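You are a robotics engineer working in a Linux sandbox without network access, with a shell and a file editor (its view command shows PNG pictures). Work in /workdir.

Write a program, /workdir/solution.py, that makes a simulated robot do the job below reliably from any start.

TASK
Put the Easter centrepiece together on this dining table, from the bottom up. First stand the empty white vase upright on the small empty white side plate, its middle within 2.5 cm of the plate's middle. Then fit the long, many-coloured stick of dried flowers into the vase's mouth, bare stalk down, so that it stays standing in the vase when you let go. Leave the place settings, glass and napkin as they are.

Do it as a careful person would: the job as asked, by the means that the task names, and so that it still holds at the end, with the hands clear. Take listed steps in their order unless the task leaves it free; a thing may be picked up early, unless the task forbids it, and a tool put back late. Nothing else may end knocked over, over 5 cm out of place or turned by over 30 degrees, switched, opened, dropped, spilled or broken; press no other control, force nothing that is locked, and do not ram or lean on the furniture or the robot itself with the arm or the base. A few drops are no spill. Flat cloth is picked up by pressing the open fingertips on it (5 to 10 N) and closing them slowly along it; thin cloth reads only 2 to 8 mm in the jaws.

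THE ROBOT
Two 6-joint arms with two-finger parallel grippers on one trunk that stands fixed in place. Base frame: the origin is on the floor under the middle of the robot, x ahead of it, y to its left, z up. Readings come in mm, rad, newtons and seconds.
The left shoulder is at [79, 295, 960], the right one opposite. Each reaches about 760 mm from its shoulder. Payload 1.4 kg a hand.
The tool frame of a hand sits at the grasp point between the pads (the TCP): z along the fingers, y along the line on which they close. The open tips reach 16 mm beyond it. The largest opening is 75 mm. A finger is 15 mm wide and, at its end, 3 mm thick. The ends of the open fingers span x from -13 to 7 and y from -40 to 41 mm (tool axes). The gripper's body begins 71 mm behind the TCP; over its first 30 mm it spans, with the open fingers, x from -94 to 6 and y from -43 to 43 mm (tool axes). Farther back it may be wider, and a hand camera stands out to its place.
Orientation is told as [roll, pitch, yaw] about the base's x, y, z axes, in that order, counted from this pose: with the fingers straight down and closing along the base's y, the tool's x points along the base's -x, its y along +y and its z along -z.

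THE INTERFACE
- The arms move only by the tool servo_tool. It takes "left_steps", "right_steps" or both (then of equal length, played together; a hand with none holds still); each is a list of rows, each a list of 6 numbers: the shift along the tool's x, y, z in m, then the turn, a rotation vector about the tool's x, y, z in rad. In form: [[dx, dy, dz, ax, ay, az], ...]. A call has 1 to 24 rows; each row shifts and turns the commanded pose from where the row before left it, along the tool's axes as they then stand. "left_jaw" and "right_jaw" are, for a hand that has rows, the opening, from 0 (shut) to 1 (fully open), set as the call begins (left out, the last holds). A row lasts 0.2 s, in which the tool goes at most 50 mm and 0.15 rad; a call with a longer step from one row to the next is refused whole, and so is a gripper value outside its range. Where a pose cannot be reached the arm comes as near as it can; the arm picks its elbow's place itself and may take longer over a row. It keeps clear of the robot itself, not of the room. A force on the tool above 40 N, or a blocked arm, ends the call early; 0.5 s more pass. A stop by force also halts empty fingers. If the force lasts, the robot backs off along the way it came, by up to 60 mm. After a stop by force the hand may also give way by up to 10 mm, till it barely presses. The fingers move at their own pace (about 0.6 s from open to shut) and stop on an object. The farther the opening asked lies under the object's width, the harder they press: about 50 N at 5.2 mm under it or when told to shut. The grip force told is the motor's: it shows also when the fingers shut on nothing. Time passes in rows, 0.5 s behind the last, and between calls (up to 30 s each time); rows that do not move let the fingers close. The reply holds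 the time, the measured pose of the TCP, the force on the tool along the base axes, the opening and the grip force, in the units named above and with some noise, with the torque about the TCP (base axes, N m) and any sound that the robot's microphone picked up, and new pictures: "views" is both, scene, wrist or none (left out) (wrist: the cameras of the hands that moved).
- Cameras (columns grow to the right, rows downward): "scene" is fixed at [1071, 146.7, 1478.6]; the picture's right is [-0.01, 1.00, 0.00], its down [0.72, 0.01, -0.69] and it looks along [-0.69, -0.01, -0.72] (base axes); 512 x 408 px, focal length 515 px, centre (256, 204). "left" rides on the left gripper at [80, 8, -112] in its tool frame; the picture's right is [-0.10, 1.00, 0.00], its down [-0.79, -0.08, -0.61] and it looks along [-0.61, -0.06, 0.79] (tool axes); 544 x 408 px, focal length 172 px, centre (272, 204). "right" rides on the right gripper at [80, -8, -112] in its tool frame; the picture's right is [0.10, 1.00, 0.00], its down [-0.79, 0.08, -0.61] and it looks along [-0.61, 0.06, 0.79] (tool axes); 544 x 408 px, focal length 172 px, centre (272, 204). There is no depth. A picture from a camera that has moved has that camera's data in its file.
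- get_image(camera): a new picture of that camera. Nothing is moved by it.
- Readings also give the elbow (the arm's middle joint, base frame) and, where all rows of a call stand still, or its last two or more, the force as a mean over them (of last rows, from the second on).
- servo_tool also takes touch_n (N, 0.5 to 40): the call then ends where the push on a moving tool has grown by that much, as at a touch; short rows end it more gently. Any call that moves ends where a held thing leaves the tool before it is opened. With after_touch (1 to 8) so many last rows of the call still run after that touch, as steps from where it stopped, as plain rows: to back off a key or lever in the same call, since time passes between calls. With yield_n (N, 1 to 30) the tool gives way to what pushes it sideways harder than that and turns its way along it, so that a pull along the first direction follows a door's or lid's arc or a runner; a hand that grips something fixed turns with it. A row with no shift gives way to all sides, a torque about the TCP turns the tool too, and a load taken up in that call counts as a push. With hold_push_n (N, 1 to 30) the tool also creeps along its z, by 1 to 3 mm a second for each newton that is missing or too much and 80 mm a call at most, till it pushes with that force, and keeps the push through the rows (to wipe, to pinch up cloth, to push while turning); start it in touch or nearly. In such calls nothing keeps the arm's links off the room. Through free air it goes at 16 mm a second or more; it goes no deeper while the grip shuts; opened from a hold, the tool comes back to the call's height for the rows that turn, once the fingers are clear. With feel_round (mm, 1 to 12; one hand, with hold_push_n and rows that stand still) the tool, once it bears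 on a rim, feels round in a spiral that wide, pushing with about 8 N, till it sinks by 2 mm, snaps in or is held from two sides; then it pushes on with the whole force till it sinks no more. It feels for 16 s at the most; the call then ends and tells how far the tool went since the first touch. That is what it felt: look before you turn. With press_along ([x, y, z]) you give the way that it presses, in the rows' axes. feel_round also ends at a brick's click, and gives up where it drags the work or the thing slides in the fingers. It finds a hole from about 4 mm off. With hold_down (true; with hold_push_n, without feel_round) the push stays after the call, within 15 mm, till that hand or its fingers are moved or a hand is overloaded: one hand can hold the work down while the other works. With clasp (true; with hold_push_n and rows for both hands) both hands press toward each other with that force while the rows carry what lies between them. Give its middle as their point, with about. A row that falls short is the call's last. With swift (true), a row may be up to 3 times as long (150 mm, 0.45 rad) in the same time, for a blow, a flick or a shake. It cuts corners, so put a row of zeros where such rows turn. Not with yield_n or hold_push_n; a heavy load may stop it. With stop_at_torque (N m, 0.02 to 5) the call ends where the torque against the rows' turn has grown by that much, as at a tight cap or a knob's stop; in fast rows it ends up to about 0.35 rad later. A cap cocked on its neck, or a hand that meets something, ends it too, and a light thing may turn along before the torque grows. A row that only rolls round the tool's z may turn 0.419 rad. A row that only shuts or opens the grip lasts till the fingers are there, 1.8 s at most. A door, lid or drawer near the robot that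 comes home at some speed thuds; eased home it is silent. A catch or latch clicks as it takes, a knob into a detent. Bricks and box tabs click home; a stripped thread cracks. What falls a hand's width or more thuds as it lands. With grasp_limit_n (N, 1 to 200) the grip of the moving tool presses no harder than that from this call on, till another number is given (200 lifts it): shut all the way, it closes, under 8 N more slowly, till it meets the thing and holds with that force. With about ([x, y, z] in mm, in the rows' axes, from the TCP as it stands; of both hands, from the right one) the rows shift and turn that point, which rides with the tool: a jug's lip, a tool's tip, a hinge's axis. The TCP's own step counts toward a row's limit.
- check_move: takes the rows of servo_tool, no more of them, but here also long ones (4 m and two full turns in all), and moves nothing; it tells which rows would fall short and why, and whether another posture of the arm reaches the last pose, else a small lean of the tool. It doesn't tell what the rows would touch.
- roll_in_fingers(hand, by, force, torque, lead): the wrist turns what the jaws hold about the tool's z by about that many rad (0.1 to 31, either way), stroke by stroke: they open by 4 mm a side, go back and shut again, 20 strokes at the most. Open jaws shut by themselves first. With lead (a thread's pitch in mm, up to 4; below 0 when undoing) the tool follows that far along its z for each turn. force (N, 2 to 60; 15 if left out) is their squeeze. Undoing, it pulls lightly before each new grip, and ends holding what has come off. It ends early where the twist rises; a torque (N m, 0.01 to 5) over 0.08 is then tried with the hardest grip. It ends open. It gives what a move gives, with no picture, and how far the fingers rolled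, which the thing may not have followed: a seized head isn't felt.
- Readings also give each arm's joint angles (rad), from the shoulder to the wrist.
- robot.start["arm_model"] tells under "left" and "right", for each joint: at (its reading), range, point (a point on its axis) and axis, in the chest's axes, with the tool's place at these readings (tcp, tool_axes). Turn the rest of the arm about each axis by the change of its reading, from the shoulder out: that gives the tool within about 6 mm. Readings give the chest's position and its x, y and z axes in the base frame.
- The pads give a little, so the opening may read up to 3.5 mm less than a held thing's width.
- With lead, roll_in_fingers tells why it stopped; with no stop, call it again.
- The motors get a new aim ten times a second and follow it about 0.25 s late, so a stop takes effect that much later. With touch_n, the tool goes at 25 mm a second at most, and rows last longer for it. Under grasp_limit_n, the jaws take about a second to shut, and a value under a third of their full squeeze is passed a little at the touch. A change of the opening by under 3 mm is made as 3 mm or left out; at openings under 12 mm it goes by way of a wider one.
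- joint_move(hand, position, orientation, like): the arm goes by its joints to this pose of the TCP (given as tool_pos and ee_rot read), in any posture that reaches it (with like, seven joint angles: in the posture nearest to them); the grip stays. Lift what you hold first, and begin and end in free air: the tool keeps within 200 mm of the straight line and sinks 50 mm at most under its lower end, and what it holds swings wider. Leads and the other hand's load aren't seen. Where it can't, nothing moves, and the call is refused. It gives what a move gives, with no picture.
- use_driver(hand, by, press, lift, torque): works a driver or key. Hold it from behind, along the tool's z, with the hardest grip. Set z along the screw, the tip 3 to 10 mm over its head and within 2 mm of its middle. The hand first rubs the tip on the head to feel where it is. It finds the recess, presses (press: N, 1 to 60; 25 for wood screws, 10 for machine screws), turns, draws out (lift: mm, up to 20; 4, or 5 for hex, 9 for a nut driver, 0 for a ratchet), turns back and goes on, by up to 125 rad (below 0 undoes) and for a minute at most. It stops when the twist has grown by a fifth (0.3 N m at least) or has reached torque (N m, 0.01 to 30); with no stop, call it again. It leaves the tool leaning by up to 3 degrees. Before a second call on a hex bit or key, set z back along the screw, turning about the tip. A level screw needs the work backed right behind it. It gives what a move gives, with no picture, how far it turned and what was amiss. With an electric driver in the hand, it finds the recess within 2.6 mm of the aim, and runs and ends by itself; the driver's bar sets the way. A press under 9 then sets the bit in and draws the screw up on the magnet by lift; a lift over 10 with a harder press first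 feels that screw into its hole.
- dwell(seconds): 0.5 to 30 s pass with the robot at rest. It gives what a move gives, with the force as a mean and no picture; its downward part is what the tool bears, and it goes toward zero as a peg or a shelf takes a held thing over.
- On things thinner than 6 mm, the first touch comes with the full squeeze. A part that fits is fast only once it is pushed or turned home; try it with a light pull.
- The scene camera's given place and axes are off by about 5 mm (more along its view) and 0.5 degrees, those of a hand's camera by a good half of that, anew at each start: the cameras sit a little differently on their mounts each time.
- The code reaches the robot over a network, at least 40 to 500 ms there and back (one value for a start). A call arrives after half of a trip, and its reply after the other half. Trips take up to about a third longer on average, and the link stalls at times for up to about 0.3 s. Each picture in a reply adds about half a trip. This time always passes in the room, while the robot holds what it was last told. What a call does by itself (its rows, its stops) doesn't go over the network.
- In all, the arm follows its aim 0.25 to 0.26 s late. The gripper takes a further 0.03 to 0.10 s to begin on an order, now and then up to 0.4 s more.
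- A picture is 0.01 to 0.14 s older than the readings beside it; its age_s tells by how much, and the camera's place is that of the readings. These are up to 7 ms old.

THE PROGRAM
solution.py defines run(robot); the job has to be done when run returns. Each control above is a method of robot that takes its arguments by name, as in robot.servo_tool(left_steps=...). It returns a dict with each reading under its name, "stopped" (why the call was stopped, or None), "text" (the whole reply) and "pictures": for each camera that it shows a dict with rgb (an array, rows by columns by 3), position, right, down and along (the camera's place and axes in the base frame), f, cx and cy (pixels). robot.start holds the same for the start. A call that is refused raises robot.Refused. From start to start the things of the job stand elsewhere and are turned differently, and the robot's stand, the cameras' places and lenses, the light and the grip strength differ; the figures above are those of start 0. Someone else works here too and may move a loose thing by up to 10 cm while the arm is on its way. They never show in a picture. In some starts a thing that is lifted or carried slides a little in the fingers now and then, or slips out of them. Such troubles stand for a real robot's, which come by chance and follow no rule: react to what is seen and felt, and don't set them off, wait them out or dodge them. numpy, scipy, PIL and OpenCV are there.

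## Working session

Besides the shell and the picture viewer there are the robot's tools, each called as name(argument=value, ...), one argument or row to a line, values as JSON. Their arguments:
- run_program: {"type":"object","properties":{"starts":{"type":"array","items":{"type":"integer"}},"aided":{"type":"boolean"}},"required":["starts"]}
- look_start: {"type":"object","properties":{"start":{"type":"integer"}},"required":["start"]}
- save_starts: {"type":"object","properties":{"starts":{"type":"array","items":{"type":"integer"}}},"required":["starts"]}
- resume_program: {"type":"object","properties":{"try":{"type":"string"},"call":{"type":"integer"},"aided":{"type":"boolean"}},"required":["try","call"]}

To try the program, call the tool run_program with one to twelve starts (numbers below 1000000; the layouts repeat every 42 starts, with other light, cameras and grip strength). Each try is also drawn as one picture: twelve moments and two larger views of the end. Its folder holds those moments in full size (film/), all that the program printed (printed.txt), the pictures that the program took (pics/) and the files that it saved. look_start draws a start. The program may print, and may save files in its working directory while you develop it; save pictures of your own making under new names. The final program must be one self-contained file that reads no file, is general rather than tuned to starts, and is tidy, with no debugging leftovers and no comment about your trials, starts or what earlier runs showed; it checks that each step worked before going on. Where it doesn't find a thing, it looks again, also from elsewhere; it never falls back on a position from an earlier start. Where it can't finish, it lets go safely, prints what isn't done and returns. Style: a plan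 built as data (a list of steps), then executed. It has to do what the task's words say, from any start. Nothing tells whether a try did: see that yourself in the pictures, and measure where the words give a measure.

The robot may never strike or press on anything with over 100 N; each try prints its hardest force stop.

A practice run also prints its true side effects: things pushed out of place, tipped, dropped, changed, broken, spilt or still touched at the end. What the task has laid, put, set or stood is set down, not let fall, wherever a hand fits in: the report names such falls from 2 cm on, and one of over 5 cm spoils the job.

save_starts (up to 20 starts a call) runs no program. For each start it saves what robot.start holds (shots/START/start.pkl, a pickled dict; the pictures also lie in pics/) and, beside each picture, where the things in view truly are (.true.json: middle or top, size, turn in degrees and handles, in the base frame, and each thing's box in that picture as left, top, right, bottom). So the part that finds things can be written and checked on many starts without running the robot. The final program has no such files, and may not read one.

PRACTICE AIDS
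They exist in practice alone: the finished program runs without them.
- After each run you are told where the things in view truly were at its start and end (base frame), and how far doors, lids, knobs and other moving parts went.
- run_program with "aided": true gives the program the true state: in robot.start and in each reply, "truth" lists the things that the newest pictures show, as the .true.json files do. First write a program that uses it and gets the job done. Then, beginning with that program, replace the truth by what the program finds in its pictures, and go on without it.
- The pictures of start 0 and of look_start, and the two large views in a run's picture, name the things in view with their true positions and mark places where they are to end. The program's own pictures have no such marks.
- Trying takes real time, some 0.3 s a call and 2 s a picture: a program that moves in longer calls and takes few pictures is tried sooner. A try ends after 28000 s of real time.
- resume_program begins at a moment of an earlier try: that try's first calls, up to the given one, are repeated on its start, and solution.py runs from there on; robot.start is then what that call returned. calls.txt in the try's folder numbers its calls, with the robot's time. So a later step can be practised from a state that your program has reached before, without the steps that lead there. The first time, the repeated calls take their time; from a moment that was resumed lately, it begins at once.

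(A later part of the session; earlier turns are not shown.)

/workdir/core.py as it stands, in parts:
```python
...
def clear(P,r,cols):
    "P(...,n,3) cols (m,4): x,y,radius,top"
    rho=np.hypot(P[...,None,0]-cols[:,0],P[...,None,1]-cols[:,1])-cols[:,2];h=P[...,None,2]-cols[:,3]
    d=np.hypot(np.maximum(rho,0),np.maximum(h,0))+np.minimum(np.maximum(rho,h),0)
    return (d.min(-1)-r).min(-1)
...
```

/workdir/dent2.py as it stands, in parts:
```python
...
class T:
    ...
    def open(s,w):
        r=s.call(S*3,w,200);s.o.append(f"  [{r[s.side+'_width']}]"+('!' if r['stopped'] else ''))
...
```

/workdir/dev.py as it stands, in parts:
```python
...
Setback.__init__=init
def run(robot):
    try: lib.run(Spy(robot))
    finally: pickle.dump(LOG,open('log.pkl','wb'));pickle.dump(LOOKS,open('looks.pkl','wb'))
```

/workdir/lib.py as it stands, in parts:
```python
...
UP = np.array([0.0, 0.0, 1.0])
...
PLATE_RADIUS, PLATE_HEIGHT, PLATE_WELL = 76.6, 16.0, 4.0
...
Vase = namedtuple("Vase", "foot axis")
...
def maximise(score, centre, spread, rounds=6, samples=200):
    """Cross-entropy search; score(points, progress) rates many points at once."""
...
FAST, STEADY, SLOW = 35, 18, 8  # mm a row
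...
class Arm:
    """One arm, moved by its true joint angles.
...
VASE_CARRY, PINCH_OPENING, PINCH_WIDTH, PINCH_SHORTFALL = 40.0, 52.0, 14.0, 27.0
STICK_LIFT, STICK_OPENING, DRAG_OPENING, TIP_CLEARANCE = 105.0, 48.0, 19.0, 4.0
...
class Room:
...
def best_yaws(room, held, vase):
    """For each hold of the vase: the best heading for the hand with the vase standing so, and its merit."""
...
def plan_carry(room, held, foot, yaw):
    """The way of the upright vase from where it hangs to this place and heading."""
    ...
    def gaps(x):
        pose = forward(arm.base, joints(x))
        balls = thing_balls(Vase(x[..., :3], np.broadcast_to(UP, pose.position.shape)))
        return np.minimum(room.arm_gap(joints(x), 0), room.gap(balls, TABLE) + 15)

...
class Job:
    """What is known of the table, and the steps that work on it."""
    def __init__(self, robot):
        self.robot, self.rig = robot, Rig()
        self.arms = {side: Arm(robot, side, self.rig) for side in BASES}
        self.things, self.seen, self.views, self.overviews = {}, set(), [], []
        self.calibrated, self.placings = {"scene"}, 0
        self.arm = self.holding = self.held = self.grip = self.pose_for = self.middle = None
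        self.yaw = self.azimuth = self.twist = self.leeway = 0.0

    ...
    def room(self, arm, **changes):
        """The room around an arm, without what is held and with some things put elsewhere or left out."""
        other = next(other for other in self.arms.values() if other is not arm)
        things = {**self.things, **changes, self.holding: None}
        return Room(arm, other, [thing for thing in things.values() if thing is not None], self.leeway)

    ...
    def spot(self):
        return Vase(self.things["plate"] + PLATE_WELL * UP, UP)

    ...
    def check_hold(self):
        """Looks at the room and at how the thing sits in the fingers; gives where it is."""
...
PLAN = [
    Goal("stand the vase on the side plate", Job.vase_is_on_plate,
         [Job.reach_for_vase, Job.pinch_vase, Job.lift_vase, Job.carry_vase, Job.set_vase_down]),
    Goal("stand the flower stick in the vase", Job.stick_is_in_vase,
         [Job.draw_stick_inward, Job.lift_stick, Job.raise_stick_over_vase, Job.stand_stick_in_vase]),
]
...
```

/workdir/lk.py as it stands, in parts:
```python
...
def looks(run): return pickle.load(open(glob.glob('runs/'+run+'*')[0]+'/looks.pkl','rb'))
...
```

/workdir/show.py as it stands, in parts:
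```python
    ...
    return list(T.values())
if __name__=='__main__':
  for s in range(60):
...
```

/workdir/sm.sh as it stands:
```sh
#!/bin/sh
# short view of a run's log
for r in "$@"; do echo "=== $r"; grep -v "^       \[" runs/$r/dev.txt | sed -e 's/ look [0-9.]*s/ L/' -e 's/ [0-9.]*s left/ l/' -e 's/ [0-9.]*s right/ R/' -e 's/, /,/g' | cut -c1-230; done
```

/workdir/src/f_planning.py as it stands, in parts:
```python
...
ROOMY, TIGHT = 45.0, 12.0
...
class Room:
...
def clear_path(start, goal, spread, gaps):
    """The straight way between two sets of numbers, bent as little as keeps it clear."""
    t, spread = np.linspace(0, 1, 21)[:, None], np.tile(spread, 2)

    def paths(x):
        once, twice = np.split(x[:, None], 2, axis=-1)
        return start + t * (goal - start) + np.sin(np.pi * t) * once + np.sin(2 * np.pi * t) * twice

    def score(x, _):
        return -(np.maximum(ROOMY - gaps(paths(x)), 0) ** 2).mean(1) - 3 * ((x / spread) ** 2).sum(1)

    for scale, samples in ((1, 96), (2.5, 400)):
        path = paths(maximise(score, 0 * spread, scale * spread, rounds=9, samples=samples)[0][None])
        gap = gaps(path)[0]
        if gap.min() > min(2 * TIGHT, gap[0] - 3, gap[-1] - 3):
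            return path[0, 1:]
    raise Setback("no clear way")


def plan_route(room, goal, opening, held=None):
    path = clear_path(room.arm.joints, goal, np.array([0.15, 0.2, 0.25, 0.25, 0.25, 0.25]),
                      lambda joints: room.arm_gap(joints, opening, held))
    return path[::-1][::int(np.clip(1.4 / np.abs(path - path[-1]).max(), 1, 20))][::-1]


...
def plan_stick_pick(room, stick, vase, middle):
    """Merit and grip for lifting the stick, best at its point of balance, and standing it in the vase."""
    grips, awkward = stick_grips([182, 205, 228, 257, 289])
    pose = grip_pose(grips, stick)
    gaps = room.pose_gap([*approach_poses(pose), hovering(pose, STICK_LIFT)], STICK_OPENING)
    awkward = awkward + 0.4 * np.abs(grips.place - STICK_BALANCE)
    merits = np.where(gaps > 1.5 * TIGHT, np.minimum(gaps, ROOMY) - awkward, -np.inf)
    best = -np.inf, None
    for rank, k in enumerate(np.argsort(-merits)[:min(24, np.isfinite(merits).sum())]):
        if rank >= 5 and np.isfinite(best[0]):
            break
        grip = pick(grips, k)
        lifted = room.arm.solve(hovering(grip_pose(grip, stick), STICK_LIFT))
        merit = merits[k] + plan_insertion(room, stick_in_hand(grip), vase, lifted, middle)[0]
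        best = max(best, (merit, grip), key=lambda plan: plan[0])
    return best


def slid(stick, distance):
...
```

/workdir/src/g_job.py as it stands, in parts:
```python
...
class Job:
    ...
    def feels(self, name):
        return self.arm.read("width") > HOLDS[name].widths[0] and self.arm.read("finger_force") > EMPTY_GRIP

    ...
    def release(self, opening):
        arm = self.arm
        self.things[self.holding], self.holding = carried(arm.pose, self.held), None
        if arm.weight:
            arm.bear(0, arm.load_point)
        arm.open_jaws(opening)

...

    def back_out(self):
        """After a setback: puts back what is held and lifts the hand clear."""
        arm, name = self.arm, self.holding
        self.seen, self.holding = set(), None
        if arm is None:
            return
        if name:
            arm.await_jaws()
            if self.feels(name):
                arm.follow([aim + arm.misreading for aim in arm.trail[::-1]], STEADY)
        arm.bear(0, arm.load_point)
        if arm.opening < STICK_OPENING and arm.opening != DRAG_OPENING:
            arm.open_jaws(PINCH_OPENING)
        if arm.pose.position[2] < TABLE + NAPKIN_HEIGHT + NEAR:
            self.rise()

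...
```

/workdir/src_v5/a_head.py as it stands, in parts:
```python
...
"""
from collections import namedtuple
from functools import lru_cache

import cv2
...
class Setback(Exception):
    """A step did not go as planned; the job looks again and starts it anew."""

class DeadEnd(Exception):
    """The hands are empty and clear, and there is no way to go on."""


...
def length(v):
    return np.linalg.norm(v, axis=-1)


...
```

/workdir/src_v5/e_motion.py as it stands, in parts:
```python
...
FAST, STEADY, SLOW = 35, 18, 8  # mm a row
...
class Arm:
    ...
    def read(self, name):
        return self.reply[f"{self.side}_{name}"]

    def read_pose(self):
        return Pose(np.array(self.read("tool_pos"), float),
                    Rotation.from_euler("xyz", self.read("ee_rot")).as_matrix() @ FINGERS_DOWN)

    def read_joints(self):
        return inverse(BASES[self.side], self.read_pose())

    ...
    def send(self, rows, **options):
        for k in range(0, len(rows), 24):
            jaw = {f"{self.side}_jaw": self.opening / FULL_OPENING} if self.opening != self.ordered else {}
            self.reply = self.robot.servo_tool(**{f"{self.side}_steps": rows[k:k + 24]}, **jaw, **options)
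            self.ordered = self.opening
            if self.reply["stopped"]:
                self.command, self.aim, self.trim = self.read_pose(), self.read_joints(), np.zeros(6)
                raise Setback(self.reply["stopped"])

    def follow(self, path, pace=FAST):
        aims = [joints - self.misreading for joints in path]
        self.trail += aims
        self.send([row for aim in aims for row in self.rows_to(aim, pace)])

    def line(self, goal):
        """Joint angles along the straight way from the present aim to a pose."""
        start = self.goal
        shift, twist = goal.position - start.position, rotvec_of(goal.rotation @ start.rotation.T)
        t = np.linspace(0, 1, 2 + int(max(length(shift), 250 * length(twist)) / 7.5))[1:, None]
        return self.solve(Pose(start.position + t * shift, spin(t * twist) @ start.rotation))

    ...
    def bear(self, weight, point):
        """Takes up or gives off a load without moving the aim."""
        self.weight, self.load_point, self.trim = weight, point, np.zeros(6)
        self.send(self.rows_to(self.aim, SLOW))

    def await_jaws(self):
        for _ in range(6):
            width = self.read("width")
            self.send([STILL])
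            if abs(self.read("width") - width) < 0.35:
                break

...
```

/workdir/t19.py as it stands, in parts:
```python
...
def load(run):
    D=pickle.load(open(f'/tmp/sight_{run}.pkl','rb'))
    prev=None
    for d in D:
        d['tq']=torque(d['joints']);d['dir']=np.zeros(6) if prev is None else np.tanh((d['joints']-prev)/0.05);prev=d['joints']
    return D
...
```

```bash
cd /workdir && python3 - <<'E'
import re
p='src/e_motion.py';s=open(p).read()
s=s.replace('''            if self.reply["stopped"]:
                self.command, self.aim, self.trim = self.read_pose(), self.read_joints(), np.zeros(6)
                raise Setback(self.reply["stopped"])
''','''            if self.reply["stopped"] or "out of reach" in self.reply["text"]:
                self.command, self.aim, self.trim = self.read_pose(), self.read_joints(), np.zeros(6)
                reason = self.reply["stopped"] or "the arm fell short"
                raise (Slip if "left the tool" in reason else Setback)(reason)
''')
s=s.replace('''    def line(self, goal):
''','''    def retrace(self):
        """Goes back to where the trail began, from as far along it as the hand has come."""
        come = np.argmin(length(np.array(self.trail) - self.aim))
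        self.follow([aim + self.misreading for aim in self.trail[come::-1]], STEADY)

    def line(self, goal):
''')
open(p,'w').write(s)
p='src/a_head.py';s=open(p).read()
s=s.replace('''class DeadEnd(Exception):''','''class Slip(Setback):
    """The fingers lost touch with what they held, for good or for a moment."""


class DeadEnd(Exception):''')
open(p,'w').write(s)
p='src/g_job.py';s=open(p).read()
old=s[s.index('    def back_out(self):'):s.index('        arm.bear(0, arm.load_point)\n        if arm.opening < STICK_OPENING')]
new='''    def put_back(self, name):
        """Takes a thing back to where it was picked up, for as long as the fingers feel it."""
        for _ in range(4):
            with suppress(Slip):
                self.arm.await_jaws()
                if self.feels(name):
                    self.arm.retrace()
                return

    def back_out(self):
        """After a setback: puts back what is held and lifts the hand clear."""
        arm, name = self.arm, self.holding
        self.seen, self.holding = set(), None
        if arm is None:
            return
        if name:
            self.put_back(name)
'''
s=s.replace(old,new)
open(p,'w').write(s)
p='src/a_head.py';s=open(p).read()
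s=s.replace('from collections import namedtuple\n','from collections import namedtuple\nfrom contextlib import suppress\n')
open(p,'w').write(s)
E
sh build.sh; cat build.sh final.py; cp dev.py solution.py; cat src/d_rig.py src/b_kinematics.py
```

```text
#!/bin/sh
cd /workdir; cat src/[a-z]_*.py > lib.py
import re,glob
parts=[open(f).read().strip('\n') for f in sorted(glob.glob('/workdir/src/[a-z]_*.py'))]
s='\n\n\n'.join(parts)+'\n'
s=''.join(l for l in s.splitlines(True) if not re.match(r'\s*(self\.ratings|self\.last|locate_napkin\.last|locate_held\.last) = ',l))
open('/workdir/solution.py','w').write(s)
print(len(s.splitlines()),'lines; longest',max(map(len,s.splitlines())))


# --------------------------------------------------------------- calibration

CAMERAS = ("scene", "left", "right")
# A camera's errors: its arm's six joint readings, the arm's place, the turn and the shift of its mount.
JOINTS, ARM_SHIFT, MOUNT_TURN, MOUNT_SHIFT, ERRORS = slice(0, 6), slice(6, 9), slice(9, 12), slice(12, 15), 15
MOUNT_ERRORS = np.array([0.004, 0.004, 0.004, 2, 2, 3.3])
HAND_ERRORS = np.r_[np.radians([0.8, 1.5, 2.5, 4.5, 2.5, 3.0]), 4, 4, 4, 0.003, 0.003, 0.002, 0.4, 0.4, 0.4]
SCENE_ERRORS = np.r_[HAND_ERRORS[:9], 0.008, 0.008, 0.008, 4, 4, 8]
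DRIFT = np.r_[np.radians([0.2, 0.2, 0.3, 0.3, 0.2, 0.2]), 2.5, 2.5, 2.5, np.zeros(6)]  # while the joints move by 1 rad

# What is known of a kind of thing: how to rate it, how numbers place it on the table, its landmarks,
# the least rating that counts as a sighting, and how loosely a sighting places the landmarks.
Kind = namedtuple("Kind", "fit placed numbers marks least looseness")
KINDS = {
    "vase": Kind(vase_fit, lambda x, vase: Vase(vector(x[..., 0], x[..., 1], vase.foot[2]), vase.axis),
                 lambda vase: vase.foot[:2],
                 lambda vase: np.stack([vase.foot, vase.foot + VASE_HEIGHT * vase.axis], -2), 0.4, 1.0),
    "plate": Kind(plate_fit, lambda x, plate: vector(x[..., 0], x[..., 1], TABLE), lambda plate: plate[:2],
                  lambda plate: (plate + PLATE_HEIGHT * UP)[..., None, :], 0.5, 1.0),
    "stick": Kind(stick_fit, lambda x, stick: lying_stick(x),
                  lambda stick: np.r_[(stick.tip + STICK_BALANCE * stick.along)[:2], bearing(stick.along)],
                  lambda stick: np.stack([stick.tip + s * stick.along for s in (90, 280)], -2), 0.28, 2.5)}
Sighting = namedtuple("Sighting", "view name marks rating")


def sight(view, name, thing):
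    """Where a thing's landmarks lie before the camera, from this picture alone."""
    kind = KINDS[name]
    marks = kind.marks(thing)
    centre, (position,), (axes,) = marks.mean(0), *view.eye
    reach = length(centre - position)
    turned = swing(axes[2], unit(centre - position)) @ axes.T
    spread = np.array([0.02, 0.02, 0.02, 3 * reach / view.focal, 3 * reach / view.focal, 0.03 * reach])

    def eyes(x):
        rotation = spin(x[:, :3])
        return Eye(centre + rotation @ (position - centre) + x[:, 3:] @ turned.T, axes @ rotation.transpose(0, 2, 1))

    def score(x, progress):
        return kind.fit(view, eyes(x), thing, blur_at(progress, 3)) - 0.004 * ((x / spread) ** 2).sum(1)

    x, rating = maximise(score, np.zeros(6), spread, rounds=12, samples=160)
    return Sighting(view, name, in_camera(eyes(x[None]), marks[None])[0], rating)


class Rig:
    """A running estimate of the errors in the joint readings and the cameras' mounts."""

    def __init__(self):
        self.errors = np.zeros(len(CAMERAS) * ERRORS)
        self.covariance = np.diag(np.r_[SCENE_ERRORS, np.zeros(2 * ERRORS)] ** 2)
        self.postures = {}

    @staticmethod
    def part(camera):
        return np.arange(ERRORS) + ERRORS * CAMERAS.index(camera)

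    def errors_of(self, camera):
        return self.errors[self.part(camera)]

    def doubt(self, side, joints):
        """Widens the estimate for an arm that has moved. The joints' errors turn the tool but hardly shift it."""
        sizes = DRIFT * np.sqrt(length(joints - self.postures[side])) if side in self.postures else HAND_ERRORS
        places = forward(BASES[side], joints + np.vstack([np.zeros(6), 1e-3 * np.eye(6)])).position
        effects = np.eye(ERRORS)
        effects[ARM_SHIFT, JOINTS] = (places[0] - places[1:]).T / 1e-3
        self.covariance[np.ix_(self.part(side), self.part(side))] += (effects * sizes ** 2) @ effects.T
        self.postures[side] = joints

    def shift(self, side, offset):
        """Corrects an arm's place, in a way that later pictures can undo."""
        part = self.part(side)[ARM_SHIFT]
        self.errors[part] += offset
        self.covariance[np.ix_(part, part)] += np.outer(offset, offset) / 2

    @staticmethod
    def eyes(view, errors):
        position, axes = view.told
        if view.camera in BASES:
            read = forward(BASES[view.camera], view.joints)
            true = forward(BASES[view.camera] + errors[:, ARM_SHIFT], view.joints + errors[:, JOINTS])
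            change = true.rotation @ read.rotation.T
            position, axes = true.position + change @ (position[0] - read.position), axes @ change.transpose(0, 2, 1)
        return Eye(position + (errors[:, None, MOUNT_SHIFT] @ axes)[:, 0], spin(errors[:, MOUNT_TURN]) @ axes)

    def find_mount(self, view, opening):
        """Finds how a hand's camera sits on its mount from where it shows the open fingers."""
        pose = forward(BASES[view.camera], view.joints)

        def score(z, progress):
            eye = self.eyes(view, np.c_[np.zeros((len(z), ARM_SHIFT.stop)), z * MOUNT_ERRORS])
            return finger_fit(view, eye, pose, opening, blur_at(progress, 5)) - 0.02 * dot(z, z)[:, 0]

        found = maximise(score, np.zeros(6), np.full(6, 1.3), rounds=16, samples=300)[0]
        self.errors[self.part(view.camera)[ARM_SHIFT.stop:]] = found * MOUNT_ERRORS

    def place(self, views):
        for view in views:
            view.eye = self.eyes(view, self.errors_of(view.camera)[None])

    def align(self, view, things):
        """Moves a hand's camera, as far as its joints are in doubt, until it shows the things where they are."""
        part = self.part(view.camera)
        doubt = np.linalg.cholesky(self.covariance[np.ix_(part, part)])[:, :ARM_SHIFT.stop]

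        def eyes(z):
            return self.eyes(view, self.errors[part] + z @ doubt.T)

        def score(z, progress):
            eye, blur = eyes(z), blur_at(progress, 8)
            return sum(KINDS[name].fit(view, eye, thing, blur) for name, thing in things.items()) - 0.01 * dot(z, z)[:, 0]

        view.eye = eyes(maximise(score, np.zeros(9), np.full(9, 1.3), rounds=16, samples=400)[0][None])

    def learn(self, sightings, things):
        """Takes in what was seen at one moment; gives the things as all its pictures together place them."""
        names = sorted({s.name for s in sightings})
        numbers = [KINDS[name].numbers(things[name]) for name in names]
        count = self.errors.size
        ends = count + np.cumsum([len(n) for n in numbers])
        known = np.pad(np.linalg.inv(self.covariance), (0, ends[-1] - count)) + 1e-6 * np.eye(ends[-1])

        def placed(x, name):
            k = names.index(name)
            return KINDS[name].placed(x[..., ends[k] - len(numbers[k]):ends[k]], things[name])

        def misses(x, s):
            local = in_camera(self.eyes(s.view, x[:, self.part(s.view.camera)]), KINDS[s.name].marks(placed(x, s.name)))
            ray, reach = unit(s.marks), length(s.marks)[:, None]
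            deep = dot(local - s.marks, ray)
            return ((local - s.marks - deep * ray) / np.hypot(0.5 * reach / s.view.focal, 0.8)
                    + deep * ray / np.hypot(0.012 * reach, 1.5)).reshape(len(x), -1) / KINDS[s.name].looseness

        x = before = np.concatenate([self.errors, *numbers])
        for tolerance in (30, 15, 8, 4, 3, 3):
            information, pull = known.copy(), known @ (before - x)
            for s in sightings:
                miss = misses(x + np.vstack([0 * x, 1e-4 * np.eye(len(x))]), s)
                slope, trust = (miss[1:] - miss[0]) / 1e-4, 1 / (1 + (miss[0] @ miss[0]) / tolerance ** 2)
                information, pull = information + trust * slope @ slope.T, pull - trust * slope @ miss[0]
            x = x + np.linalg.solve(information, pull)
        self.errors, self.covariance = x[:count], np.linalg.inv(information)[:count, :count]
        self.last = [(s.view.camera[0] + s.name[0], round(s.rating, 2), np.round(misses(x[None], s)[0], 1).tolist()) for s in sightings]
        return {name: placed(x, name) for name in names}


# ---------------------------------------------------------------- kinematics

BASES = {"left": np.array([60.0, 300.0, 960.0]), "right": np.array([60.0, -300.0, 960.0])}
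FINGERS_DOWN = np.diag([-1.0, 1.0, -1.0])
SHOULDER, UPPER_ARM, FOREARM, WRIST = 20.0, 264.0, np.hypot(245, 60), 74.0
ELBOW_BEND = np.arctan2(245, 60) - np.pi / 2
WRIST_TO_TCP = np.array([44.0, 0.0, 166.3])
# The elbow is kept a little short of straight.
JOINT_LOW = np.array([-2.5, -1.536, 0.4, -1.536, -1.536, -2.059])
JOINT_HIGH = np.array([2.5, 2.059, 3.054, 1.536, 1.536, 2.059])

Pose = namedtuple("Pose", "position rotation")


def inverse(base, pose):
    """The joint angles for each pose; one that is out of reach gets a straight elbow."""
    wrist = pose.position - pose.rotation @ WRIST_TO_TCP - base
    pan = bearing(wrist)
    m = turn(2, -pan) @ pose.rotation @ FINGERS_DOWN
    pitch = np.arctan2(m[..., 0, 2], m[..., 2, 2])
    out = length(wrist[..., :2]) - SHOULDER + WRIST * np.sin(pitch)
    up = wrist[..., 2] + WRIST * np.cos(pitch)
    span = np.hypot(out, up)
    bend = np.arccos(np.clip((span ** 2 - UPPER_ARM ** 2 - FOREARM ** 2) / (2 * UPPER_ARM * FOREARM), -1, 1))
    shoulder = np.arctan2(out, up) - np.arctan2(FOREARM * np.sin(bend), UPPER_ARM + FOREARM * np.cos(bend))
    elbow = bend - ELBOW_BEND
    return np.stack([pan, shoulder, elbow, pitch - shoulder - elbow + np.pi,
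                     np.arcsin(np.clip(-m[..., 1, 2], -1, 1)), np.arctan2(m[..., 1, 0], m[..., 1, 1])], -1)


def joint_margin(joints):
    """The least angle to a limit; the last bend of the elbow adds little reach, so it counts for less."""
    return np.minimum((joints - JOINT_LOW) * [1, 1, 0.22, 1, 1, 1], JOINT_HIGH - joints).min(-1)


def within_limits(joints):
    return np.clip(joints, JOINT_LOW - [0, 0, 0.1, 0, 0, 0], JOINT_HIGH)


def skeleton(base, joints):
    """The places of shoulder, elbow, the forearm's end and the wrist, and the tool's pose."""
    pan, shoulder, elbow, flex, side, roll = np.moveaxis(joints, -1, 0)
    places = [base + SHOULDER * heading(pan)]
    for size, lean in ((UPPER_ARM, shoulder), (FOREARM, shoulder + elbow + ELBOW_BEND),
                       (WRIST, shoulder + elbow + flex)):
        places.append(places[-1] + size * vector(np.sin(lean) * np.cos(pan), np.sin(lean) * np.sin(pan), np.cos(lean)))
    rotation = turn(2, pan) @ turn(1, shoulder + elbow + flex - np.pi) @ turn(0, side) @ turn(2, roll) @ FINGERS_DOWN
    return places, Pose(places[-1] + rotation @ WRIST_TO_TCP, rotation)


def forward(base, joints):
    return skeleton(base, joints)[1]


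def in_base(pose, points):
    return pose.position[..., None, :] + points @ np.swapaxes(pose.rotation, -1, -2)


def carried(pose, held):
    """A thing that is given in the tool's frame, in the base frame."""
    return type(held)(pose.position + apply(pose.rotation, held[0]), apply(pose.rotation, held[1]))
```

```bash
cd /workdir && python3 - <<'E'
s=open('dev.py').read()
s=s.replace("def run(robot):",'''INJ={'n':0,'on':False}
_follow=Arm.follow
def follow(arm,path,pace=FAST):
    if INJ['on']:
        INJ['on']=False
        k=max(1,int(len(path)*0.6))
        _follow(arm,path[:k],pace);arm.trail+=[j-arm.misreading for j in path[k:]]
        raise Slip('injected')
    return _follow(arm,path,pace)
Arm.follow=follow
def inject(name):
    f=getattr(Job,name)
    def g(job):
        if name not in INJ: INJ[name]=1;INJ['on']=True
        return f(job)
    for goal in PLAN: goal.steps[:]=[g if s is f else s for s in goal.steps]
inject('carry_vase');inject('raise_stick_over_vase')
def run(robot):''')
open('dev_inj.py','w').write(s)
E
cp dev_inj.py solution.py
```

```text
(no output)
```

run_program(
  starts=[208,209,216],
  aided=true,
)

```text
start 208: the program ran to its end; ended at 356 s after 152 calls; force stops 0; side effects: none; picture: runs/096_start208/film.png
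truly, at the start (base frame, mm): vase middle [716.0, 166.0, 820.0], turned 39.0 degrees; side plate middle [559.0, -64.0, 768.0], turned 135.0 degrees; dried flower palm middle [500.0, 12.0, 775.0], turned -135.0 degrees; soup spoon middle [277.0, 223.0, 766.0], turned -42.0 degrees; tall glass middle [423.0, 76.0, 828.0], turned 135.0 degrees; folded daffodil napkin middle [444.0, 45.0, 837.0], turned -133.0 degrees; soup plate middle [452.0, 322.0, 784.0], turned 126.0 degrees; boiled egg half middle [466.0, 309.0, 777.0], turned 39.0 degrees; glass charger plate middle [453.0, 325.0, 770.0], turned -154.0 degrees; sausage slice middle [457.0, 353.0, 773.0], turned 135.0 degrees
truly, at the end (base frame, mm): vase middle [561.0, -67.0, 824.0], turned 13.0 degrees; side plate middle [559.0, -64.0, 768.0], turned 135.0 degrees; dried flower palm middle [591.0, -24.0, 929.0], turned 50.0 degrees; vase top [561.0, -67.0, 770.0], turned 13.0 degrees; boiled egg half middle [466.0, 309.0, 777.0], turned 39.0 degrees; soup plate middle [452.0, 322.0, 784.0], turned 126.0 degrees; glass charger plate middle [453.0, 325.0, 770.0], turned -154.0 degrees; sausage slice middle [457.0, 353.0, 773.0], turned 135.0 degrees; tall glass middle [423.0, 76.0, 828.0], turned 135.0 degrees; folded daffodil napkin middle [444.0, 45.0, 837.0], turned -133.0 degrees; fork middle [561.0, 498.0, 766.0], turned -48.0 degrees; soup spoon middle [277.0, 223.0, 766.0], turned -42.0 degrees; fork middle [753.0, -262.0, 766.0], turned 137.0 degrees; tall glass middle [859.0, 504.0, 828.0], turned 135.0 degrees; folded daffodil napkin middle [888.0, 485.0, 837.0], turned -140.0 degrees
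Setback: injected
Setback: no clear way
Setback: injected

start 209: the program ran to its end; ended at 382 s after 162 calls; force stops 0; side effects: none; picture: runs/096_start209/film.png
truly, at the start (base frame, mm): vase middle [716.0, 181.0, 820.0], turned -70.0 degrees; side plate middle [559.0, -64.0, 768.0], turned 135.0 degrees; dried flower palm middle [500.0, 12.0, 775.0], turned -135.0 degrees; soup spoon middle [277.0, 223.0, 766.0], turned -42.0 degrees; tall glass middle [423.0, 76.0, 828.0], turned 135.0 degrees; folded daffodil napkin middle [444.0, 45.0, 837.0], turned -133.0 degrees; soup plate middle [452.0, 322.0, 784.0], turned 126.0 degrees; boiled egg half middle [466.0, 309.0, 777.0], turned 39.0 degrees; glass charger plate middle [453.0, 325.0, 770.0], turned -154.0 degrees; sausage slice middle [457.0, 353.0, 773.0], turned 135.0 degrees
truly, at the end (base frame, mm): vase middle [559.0, -66.0, 824.0], turned -71.0 degrees; side plate middle [559.0, -64.0, 768.0], turned 135.0 degrees; dried flower palm middle [581.0, -16.0, 925.0], turned 66.0 degrees; vase top [559.0, -66.0, 770.0], turned -71.0 degrees; boiled egg half middle [466.0, 309.0, 777.0], turned 39.0 degrees; soup plate middle [452.0, 322.0, 784.0], turned 126.0 degrees; glass charger plate middle [453.0, 325.0, 770.0], turned -154.0 degrees; sausage slice middle [457.0, 353.0, 773.0], turned 135.0 degrees; tall glass middle [423.0, 76.0, 828.0], turned 135.0 degrees; folded daffodil napkin middle [444.0, 45.0, 837.0], turned -133.0 degrees; soup spoon middle [277.0, 223.0, 766.0], turned -42.0 degrees; fork middle [561.0, 498.0, 766.0], turned -48.0 degrees; fork middle [753.0, -262.0, 766.0], turned 137.0 degrees; tall glass middle [859.0, 504.0, 828.0],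 turned 135.0 degrees
Setback: injected
Setback: injected
Setback: stopped in row 3 (left hand): the held thing left the tool; the commanded pose is now the measured one

start 216: the program ran to its end; ended at 382 s after 139 calls; force stops 0; side effects: none; picture: runs/096_start216/film.png
truly, at the start (base frame, mm): vase middle [726.0, 18.0, 820.0], turned -8.0 degrees; side plate middle [350.0, -40.0, 768.0], turned 90.0 degrees; dried flower palm middle [362.0, 55.0, 775.0], turned -180.0 degrees; vase top [726.0, 18.0, 766.0], turned -8.0 degrees; tall glass middle [352.0, 155.0, 828.0], turned 90.0 degrees; folded daffodil napkin middle [346.0, 117.0, 837.0], turned -178.0 degrees; fork middle [348.0, -317.0, 766.0], turned 92.0 degrees; soup spoon middle [353.0, 362.0, 766.0], turned -87.0 degrees; boiled egg half middle [548.0, 289.0, 777.0], turned -6.0 degrees; soup plate middle [547.0, 308.0, 784.0], turned 81.0 degrees; soup plate middle [552.0, -270.0, 784.0], turned -115.0 degrees; glass charger plate middle [550.0, -270.0, 770.0], turned 73.0 degrees; boiled egg half middle [549.0, -291.0, 777.0], turned -2.0 degrees; glass charger plate middle [550.0, 310.0, 770.0], turned 161.0 degrees; sausage slice middle [572.0, -252.0, 773.0], turned 90.0 degrees; sausage slice middle [573.0, 327.0, 773.0], turned 90.0 degrees
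truly, at the end (base frame, mm): vase middle [348.0, -41.0, 824.0], turned -19.0 degrees; side plate middle [350.0, -40.0, 768.0], turned 90.0 degrees; dried flower palm middle [396.0, -20.0, 926.0], turned 24.0 degrees; fork middle [348.0, -317.0, 766.0], turned 92.0 degrees; soup spoon middle [353.0, 362.0, 766.0], turned -87.0 degrees; tall glass middle [352.0, 155.0, 828.0], turned 90.0 degrees; soup plate middle [547.0, 308.0, 784.0], turned 81.0 degrees; boiled egg half middle [548.0, 289.0, 777.0], turned -6.0 degrees; glass charger plate middle [550.0, 310.0, 770.0], turned 161.0 degrees; sausage slice middle [573.0, 327.0, 773.0], turned 90.0 degrees; folded daffodil napkin middle [346.0, 117.0, 837.0], turned -178.0 degrees; boiled egg half middle [549.0, -291.0, 777.0], turned -2.0 degrees; soup plate middle [552.0, -270.0, 784.0], turned -115.0 degrees; glass charger plate middle [550.0, -270.0, 770.0], turned 73.0 degrees; sausage slice middle [572.0, -252.0, 773.0], turned 90.0 degrees; fork middle [749.0, 356.0, 766.0], turned -93.0 degrees
Setback: injected
Setback: injected
```

```bash
cd /workdir && ./sm.sh 096_start208 | grep -v " L plate" | cut -c1-170; ./sm.sh 096_start209 | grep -v " L plate" | cut -c1-170 | tail -32
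```

```text
=== 096_start208
#4 t=14 survey [466,27] 138 0.42 [0.25] [444.0,45.0,837.0] [[516,334,1054],[428,-299,927]]
#10 t=33 straddle l tcp [705,118,862] miss [0,-1,1] q [-0.25,1.15,0.78,0.28,-0.19,-0.14] w 52.0 g 0.1 F [-9.7,2.4,0.9]
       hold [89,45,49] [-0.81,0.0,-0.59] tilt 54
#12 t=36 close_on l tcp [708,121,865] miss [2,2,4] q [-0.25,1.15,0.78,0.27,-0.17,-0.14] w 11.5 g 57.3 F [0.4,0.5,2.3]
       HELD [0.61 0.51 0.33] [ 0.05 -0.04 -0.02] [-3. -0.  6. -1. -3. -5.] depth 18 w 10.6 tilt 3 [704,163,840] err [-1,-1,-1] 3 [777.0,905.0]
#15 t=40 lift_vase l tcp [688,123,884] miss [-5,1,-12] q [-0.25,1.04,0.87,0.33,-0.18,-0.14] w 10.6 g 57.1 F [8.7,-2.1,-4.0]
   SETBACK injected
#25 t=62 back_out l tcp [675,130,949] miss [-1,-1,-2] q [-0.24,0.9,0.89,0.43,-0.2,-0.15] w 51.7 g 0.0 F [2.5,-0.5,-0.9]
#28 t=69 survey [466,27] 138 0.42 [0.25] [444.0,45.0,837.0] [[510,319,1048],[428,-299,927]]
#34 t=86 straddle l tcp [712,107,862] miss [-1,-1,-1] q [-0.26,1.16,0.8,0.2,-0.19,-0.12] w 51.7 g 0.1 F [-8.5,2.4,1.0]
       hold [93,45,45] [-0.84,0.0,-0.54] tilt 57
#36 t=89 close_on l tcp [714,109,864] miss [1,1,1] q [-0.26,1.17,0.79,0.2,-0.18,-0.13] w 13.0 g 56.6 F [0.2,0.7,1.3]
       HELD [0.62 0.54 0.33] [ 0.01  0.01 -0.01] [-2. -1.  5. -1. -2. -3.] depth 16 w 13.0 tilt 3 [708,156,844] err [-1,-1,-1] 3 [781.0,908.0]
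#39 t=93 lift_vase l tcp [696,113,888] miss [-4,1,-12] q [-0.26,1.06,0.87,0.26,-0.19,-0.13] w 13.0 g 56.7 F [9.3,-3.2,-4.2]
   SETBACK no clear way
#47 t=107 back_out l tcp [679,123,945] miss [-3,2,-10] q [-0.25,0.91,0.93,0.34,-0.2,-0.14] w 52.0 g 0.1 F [-4.7,0.6,-3.3]
#50 t=115 survey [466,27] 138 0.42 [0.25] [444.0,45.0,837.0] [[506,326,1054],[429,-300,927]]
#56 t=134 straddle l tcp [723,100,865] miss [-1,-1,1] q [-0.3,1.19,0.79,0.12,-0.07,-0.04] w 52.0 g 0.0 F [-15.9,4.3,1.7]
       hold [97,45,40] [-0.87,0.0,-0.5] tilt 60
#58 t=137 close_on l tcp [725,101,867] miss [1,1,3] q [-0.3,1.19,0.79,0.11,-0.05,-0.04] w 10.6 g 57.2 F [-3.4,0.8,2.0]
       HELD [0.62 0.52 0.28] [-0.01 -0.02 -0.13] [-2. -1.  5. -0. -1. -6.] depth 15 w 9.5 tilt 6 [710,146,836] err [-1,-1,-1] 6 [769.0,905.0]
#61 t=141 lift_vase l tcp [707,106,885] miss [-3,1,-13] q [-0.3,1.07,0.88,0.17,-0.06,-0.04] w 9.5 g 56.7 F [8.2,-1.7,-4.3]
       HELD [0.64 0.41 0.24] [ 0.01 -0.   -0.01] [-1.  1.  0.  2. -0. -1.] depth 16 w 9.5 tilt 1 [559,-64,856] err [-2,1,-1] 0 [796.0,917.0]
#66 t=153 carry_vase l tcp [553,-108,901] miss [0,0,-3] q [-0.8,0.95,1.04,0.18,0.41,0.14] w 9.5 g 56.7 F [2.4,-1.8,-6.6]
#72 t=163 release l tcp [549,-112,866] miss [-1,-2,1] q [-0.82,0.99,1.13,0.05,0.43,0.12] w 51.8 g 0.1 F [-0.6,0.1,-0.3]
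#77 t=175 survey [466,27] 138 0.42 [0.25] [444.0,45.0,837.0] [[413,280,919],[431,-300,926]]
#89 t=208 drag_stick l tcp [658,201,892] miss [-2,0,-3] q [-0.18,1.05,0.7,0.85,0.21,0.98] w 18.5 g 0.0 F [-1.5,0.8,-2.5]
#92 t=218 survey [466,27] 138 0.42 [0.25] [444.0,45.0,837.0] [[420,288,995],[431,-299,926]]
#100 t=240 straddle l tcp [640,149,785] miss [0,-1,0] q [-0.33,1.12,1.01,0.61,0.02,-1.97] w 47.9 g 0.0 F [1.3,-0.6,1.5]
       hold [202,0,46] [-0.98,0.0,-0.17] tilt 23
#102 t=244 close_on l tcp [640,149,784] miss [-1,-1,-1] q [-0.33,1.13,1.01,0.62,0.02,-1.97] w 25.6 g 3.6 F [2.1,-0.5,1.0]
       HELD [0.6  0.24 0.49] [-0.    0.    0.01] [ 1. -0. -1.  0.  2.  0.] s 207 w 25.6 tilt 90 [658,167,876] err [0,-2,1] 2 [858.0,892.0]
#108 t=249 lift_stick l tcp [636,148,885] miss [-2,-1,-5] q [-0.34,1.03,0.78,0.96,0.02,-1.95] w 25.6 g 3.7 F [0.7,-0.1,-2.6]
   SETBACK injected
#118 t=272 back_out l tcp [627,154,880] miss [0,-2,-1] q [-0.34,0.94,0.97,0.85,0.02,-1.97] w 51.7 g 0.0 F [12.0,-4.4,-0.4]
#121 t=282 survey [466,27] 138 0.42 [0.25] [444.0,45.0,837.0] [[457,324,1014],[431,-299,926]]
#129 t=305 straddle l tcp [641,151,785] miss [1,-1,0] q [-0.34,1.12,1.02,0.61,0.03,-1.96] w 47.5 g 0.0 F [-1.4,0.6,1.2]
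       hold [202,0,46] [-0.98,0.0,-0.17] tilt 23
#131 t=308 close_on l tcp [639,151,783] miss [-1,-1,-2] q [-0.33,1.12,1.02,0.62,0.02,-1.96] w 25.4 g 3.6 F [-5.1,1.5,1.6]
       HELD [0.58 0.2  0.46] [ 0.   -0.    0.01] [ 2. -0. -1.  0. -0.  1.] s 209 w 25.4 tilt 90 [656,168,878] err [0,-3,1] 2 [860.0,895.0]
#137 t=315 lift_stick l tcp [633,149,887] miss [-3,1,-5] q [-0.34,1.01,0.82,0.94,0.03,-1.95] w 25.4 g 3.5 F [1.2,-0.5,-2.1]
       HELD [0.68 0.1  0.29] [ 0.   -0.   -0.01] [ 1. -0.  1. -1.  4.  0.] s 209 w 25.4 tilt 12 [578,-40,1105] err [-1,3,3] 100 [923.0,1282.0]
#140 t=327 raise_stick_over_vase l tcp [580,-26,1133] miss [-3,-1,5] q [-0.34,0.76,0.89,0.03,-0.99,0.09] w 25.4 g 3.6 F [4.3,-1.1,2.6]
       HELD [0.74 0.34 0.26] [ 0.    0.   -0.01] [-0. -0.  3. -0. -1.  0.] s 210 w 25.4 tilt 18 [583,-45,1005] err [-1,2,3] 104 [825.0,1179.0]
#147 t=343 release l tcp [596,-10,959] miss [-3,0,3] q [-0.28,1.04,1.29,-0.89,-1.05,0.52] w 75.1 g 0.0 F [0.3,-0.1,-0.3]
#152 t=356 survey [466,27] 138 0.42 [0.25] [444.0,45.0,837.0] [[575,249,967],[417,-266,932]]
#39 t=99 lift_vase l tcp [694,129,887] miss [-3,2,-12] q [-0.24,1.05,0.85,0.34,-0.18,-0.14] w 12.0 g 52.9 F [8.2,-2.6,-5.7]
       HELD [0.53 0.44 0.26] [-0.   -0.02 -0.  ] [ 0.  1. -1.  5.  1. -0.] depth 17 w 12.0 tilt 1 [564,-65,862] err [1,-1,0] 1 [801.0,923.0]
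#43 t=111 carry_vase l tcp [555,-108,905] miss [1,-1,2] q [-0.77,0.95,0.99,0.29,0.32,0.23] w 12.0 g 52.7 F [-6.6,6.8,-4.1]
#51 t=123 release l tcp [550,-109,866] miss [0,0,3] q [-0.78,0.98,1.09,0.17,0.33,0.24] w 52.1 g 0.0 F [-0.8,0.0,0.6]
#56 t=136 survey [471,25] 137 0.34 [0.2] [444.0,45.0,837.0] [[409,273,922],[441,-302,932]]
#68 t=170 drag_stick l tcp [651,193,890] miss [-2,2,-5] q [-0.16,1.1,0.56,1.0,0.11,0.98] w 19.0 g 0.0 F [-0.7,-0.1,-1.3]
#71 t=180 survey [471,25] 137 0.34 [0.2] [444.0,45.0,837.0] [[414,283,984],[442,-302,931]]
#79 t=202 straddle l tcp [625,130,787] miss [1,0,2] q [-0.32,1.08,1.02,0.71,-0.15,-1.99] w 47.8 g 0.0 F [0.5,1.1,2.4]
       hold [205,0,10] [-1.0,0.0,-0.0] tilt 21
#82 t=207 close_on l tcp [625,129,783] miss [1,-1,0] q [-0.32,1.09,1.02,0.7,-0.15,-1.99] w 27.1 g 0.5 F [-4.2,2.0,1.8]
#87 t=213 close_on l tcp [625,130,783] miss [1,0,0] q [-0.32,1.09,1.03,0.7,-0.15,-1.99] w 24.2 g 5.3 F [2.6,-0.4,-0.3]
       HELD [0.68 0.28 0.5 ] [ 0.   -0.01 -0.  ] [-2. -0.  2.  0.  6.  2.] s 203 w 24.2 tilt 89 [650,160,876] err [0,0,-5] 0 [865.0,897.0]
#93 t=220 lift_stick l tcp [631,145,888] miss [-1,1,0] q [-0.3,1.04,0.69,1.09,-0.16,-2.01] w 24.2 g 5.6 F [2.0,-1.6,0.3]
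   SETBACK injected
#104 t=246 back_out l tcp [612,145,874] miss [-2,0,-4] q [-0.31,0.93,0.94,0.95,-0.15,-2.0] w 51.8 g 0.1 F [3.5,-1.0,-2.0]
#107 t=256 survey [471,25] 137 0.34 [0.2] [444.0,45.0,837.0] [[448,299,1000],[442,-302,931]]
#115 t=279 straddle l tcp [624,132,786] miss [1,0,1] q [-0.31,1.07,1.04,0.7,-0.15,-2.0] w 48.0 g 0.1 F [1.1,1.3,2.4]
       hold [205,0,10] [-1.0,0.0,-0.0] tilt 21
#118 t=284 close_on l tcp [623,132,782] miss [1,0,-2] q [-0.31,1.08,1.04,0.69,-0.15,-2.0] w 23.8 g 3.9 F [-1.5,1.7,0.5]
   SETBACK stopped in row 3 (left hand): the held thing left the tool; the commanded pose is now the measured one
#128 t=296 back_out l tcp [611,141,877] miss [-1,0,-2] q [-0.3,0.92,0.96,0.95,-0.15,-2.02] w 51.6 g 0.1 F [6.9,-2.9,-1.4]
#131 t=305 survey [471,25] 137 0.34 [0.2] [444.0,45.0,837.0] [[409,271,1044],[442,-301,931]]
#139 t=328 straddle l tcp [623,139,782] miss [1,1,-1] q [-0.38,1.2,0.81,0.9,0.1,-1.96] w 47.5 g 0.1 F [-8.5,2.1,0.7]
       hold [202,0,43] [-0.98,0.0,-0.17] tilt 14
#141 t=332 close_on l tcp [623,140,781] miss [1,2,-2] q [-0.38,1.2,0.8,0.91,0.1,-1.96] w 25.2 g 3.9 F [-1.7,1.2,1.6]
       HELD [0.58 0.31 0.41] [-0. -0. -0.] [ 1. -0.  0. -0. -1. -1.] s 207 w 25.2 tilt 90 [631,160,878] err [0,-2,-1] 1 [862.0,896.0]
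#147 t=338 lift_stick l tcp [610,141,886] miss [-1,3,-2] q [-0.38,1.08,0.62,1.22,0.1,-1.96] w 25.2 g 3.1 F [6.7,-2.4,0.0]
       HELD [0.26 0.14 0.28] [-0.   -0.    0.01] [ 1. -0.  0. -4. -3. -1.] s 208 w 25.2 tilt 11 [569,-43,1094] err [1,-1,0] 86 [914.0,1273.0]
#150 t=352 raise_stick_over_vase l tcp [564,-37,1123] miss [0,1,-3] q [-0.73,0.6,0.96,0.36,0.65,0.4] w 25.2 g 3.7 F [4.6,-4.2,2.7]
       HELD [0.21 0.19 0.28] [-0.   -0.    0.01] [-1. -0.  1. -2.  0.  3.] s 207 w 25.2 tilt 17 [575,-33,1006] err [1,-1,3] 84 [826.0,1180.0]
#157 t=369 release l tcp [579,-13,960] miss [1,0,0] q [-0.61,0.62,1.55,-0.17,0.44,0.65] w 74.9 g 0.1 F [-1.1,-0.2,1.4]
#162 t=382 survey [471,25] 137 0.34 [0.2] [444.0,45.0,837.0] [[510,266,935],[425,-276,944]]
```

```bash
cd /workdir && ls *.py | tr '\n' ' '; grep -l "looks.pkl" *.py; echo; cat $(grep -l "looks.pkl" t*.py | tail -1) | head -50
```

```text
band.py band2.py band3.py band4.py collect.py core.py cyc.py dent.py dent2.py dent3.py dev.py dev_inj.py devlib.py devvis.py final.py gl.py good_v1.py kin.py lib.py lk.py mock.py mont.py pv.py replay.py ser.py ser2.py ser3.py ser4.py show.py solution.py t1.py t10.py t11.py t12.py t13.py t14.py t15.py t16.py t17.py t18.py t19.py t2.py t20.py t21.py t22.py t23.py t24.py t25.py t26.py t27.py t28.py t29.py t3.py t30.py t31.py t32.py t33.py t34.py t35.py t36.py t37.py t38.py t39.py t4.py t40.py t41.py t42.py t43.py t44.py t45.py t46.py t47.py t48.py t49.py t5.py t50.py t51.py t52.py t53.py t6.py t7.py t8.py t9.py track.py v2.py v3.py v4.py wedge.py zl.py collect.py
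dev.py
dev_inj.py
lk.py
replay.py
solution.py
t48.py

import resource
print('bare',rss())
import sys,glob,pickle,time
from lib import *
print('imports',rss())
def reply_of(L):
    r=dict(L['reply']);r['pictures']={c:{k:(cv2.imdecode(v,1) if k=='rgb' else v) for k,v in sh.items()} for c,sh in L['shots'].items()};return r
class Frozen:
    Refused=KeyError
    def __init__(s,r): s.start=s.last=r
    def servo_tool(s,**k): return s.start
LL=pickle.load(open('runs/043_start101/looks.pkl','rb'));print('looks',rss())
job=Job(Frozen(reply_of(LL[0])));print('job',rss())
for i,L in enumerate(LL[:9]):
    job.robot.start=reply_of(L);job.holding=L['holding'];t0=time.process_time();job.look();print('look',rss(),round(time.process_time()-t0,1),end=' ')
    if i<3: job.find_napkin();print('napkin',rss(),end=' ')
    if i==0: plan_post(job.room(job.arms['left']),np.array([[500,0,760.]]*6),np.array([1000,100,1400.]),[]);print('post',rss(),end=' ')
    print(sorted(job.seen))
job.middle=np.array([600,100,760.]);job.best_drags();print('drags',rss())
```

```bash
cd /workdir && cat > t54.py <<'E'
import sys,glob,pickle,time
import lib
from lib import *
def reply_of(L):
    r=dict(L['reply']);r['pictures']={c:{k:(cv2.imdecode(v,1) if k=='rgb' else v) for k,v in sh.items()} for c,sh in L['shots'].items()};return r
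class Frozen:
    Refused=KeyError
    def __init__(s,r): s.start=s.last=r
    def servo_tool(s,**k): return s.start
def job_at(run,n):
    LL=pickle.load(open(f'runs/{run}/looks.pkl','rb'))
    L=[l for l in LL if l['n']==n][0]
    job=Job(Frozen(reply_of(L)))
    job.rig.errors[:]=L['errors'];job.rig.covariance=L['cov'];job.things=dict(L['things']);job.seen=L['seen'];job.holding=L['holding'];job.held=L['held'];job.calibrated=L['calibrated']
    job.arm=job.arms.get(L['side'])
    for s,a in job.arms.items(): job.rig.postures[s]=a.read_joints()
    return job
if __name__=='__main__':
    job=job_at('096_start208',39);job.check_hold()
    arm=job.arm;room,spot=job.room(arm),job.spot()
    (yaw,),(merit,)=best_yaws(room, Vase(job.held.foot[None], job.held.axis[None]), spot);print(yaw,merit)
    cp=lib.clear_path
    def spy(start,goal,spread,gaps):
        print(start,goal);t=np.linspace(0,1,21)[:,None]
        print(np.round(gaps((start+t*(goal-start))[None])))
        def g2(p):
            g=gaps(p)
            if len(p)==1: print('final',np.round(g[0]),np.round(p[0,::4],2))
            return g
        return cp(start,goal,spread,g2)
    lib.clear_path=spy
    try: plan_carry(room,job.held,spot.foot+(VASE_CARRY-PLATE_WELL)*UP,yaw)
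    except Setback as e: print(e)
E
python3 t54.py
```

```text
-0.37728775708939527 44.45168864438392
[ 7.05178833e+02  1.56300823e+02  7.83818308e+02 -4.87342942e-01] [ 5.55733701e+02 -6.31254855e+01  8.00000000e+02 -3.77287757e-01]
[[ 37.  38.  38.  39.  40.  41.  42.  32.  22.  15.   1. -13. -15. -14.
  -12.  -6.   6.  20.  34.  36.  37.]]
final [37. 38. 39. 40. 41. 43. 45. 43. 39. 33. 24. 24. 31. 38. 41. 41. 41. 41.
 40. 38. 37.] [[ 7.0518e+02  1.5630e+02  7.8382e+02 -4.9000e-01]
 [ 7.0532e+02  1.3106e+02  7.8845e+02 -2.7000e-01]
 [ 6.7927e+02  7.4740e+01  7.9558e+02 -1.4000e-01]
 [ 6.3117e+02  1.2400e+00  8.0256e+02 -1.3000e-01]
 [ 5.8620e+02 -4.8510e+01  8.0422e+02 -2.3000e-01]
 [ 5.5573e+02 -6.3130e+01  8.0000e+02 -3.8000e-01]]
final [37. 42. 47. 51. 55. 57. 59. 59. 59. 58. 48. 29. 22. 17. 24. 33. 32. 32.
 34. 35. 37.] [[ 7.0518e+02  1.5630e+02  7.8382e+02 -4.9000e-01]
 [ 6.8427e+02  1.2359e+02  8.0192e+02 -8.2000e-01]
 [ 6.7252e+02  7.8180e+01  8.0599e+02 -7.5000e-01]
 [ 6.5818e+02  2.3880e+01  7.9889e+02 -3.8000e-01]
 [ 6.1976e+02 -2.4930e+01  7.9491e+02 -2.1000e-01]
 [ 5.5573e+02 -6.3130e+01  8.0000e+02 -3.8000e-01]]
no clear way
```

```bash
cd /workdir && python3 - <<'E'
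p='src/f_planning.py';s=open(p).read()
old=s[s.index('    for scale, samples in ((1, 96), (2.5, 400)):'):s.index('def plan_route')]
new='''    best = -np.inf, None
    for scale, samples, enough in ((1, 96, 2 * TIGHT), (2.5, 400, 1.5 * TIGHT)):
        path = paths(maximise(score, 0 * spread, scale * spread, rounds=9, samples=samples)[0][None])
        gap = gaps(path)[0]
        best = max(best, (gap.min(), path[0, 1:]), key=lambda found: found[0])
        if best[0] > min(enough, gap[0] - 3, gap[-1] - 3):
            return best[1]
    raise Setback("no clear way")


'''
s=s.replace(old,new);open(p,'w').write(s)
E
sh build.sh; python3 t54.py | tail -3; python3 final.py; python3 -m pyflakes solution.py 2>&1 | head
```

```text
 [ 6.5818e+02  2.3880e+01  7.9889e+02 -3.8000e-01]
 [ 6.1976e+02 -2.4930e+01  7.9491e+02 -2.1000e-01]
 [ 5.5573e+02 -6.3130e+01  8.0000e+02 -3.8000e-01]]
1619 lines; longest 126
python3.13: No module named pyflakes
```

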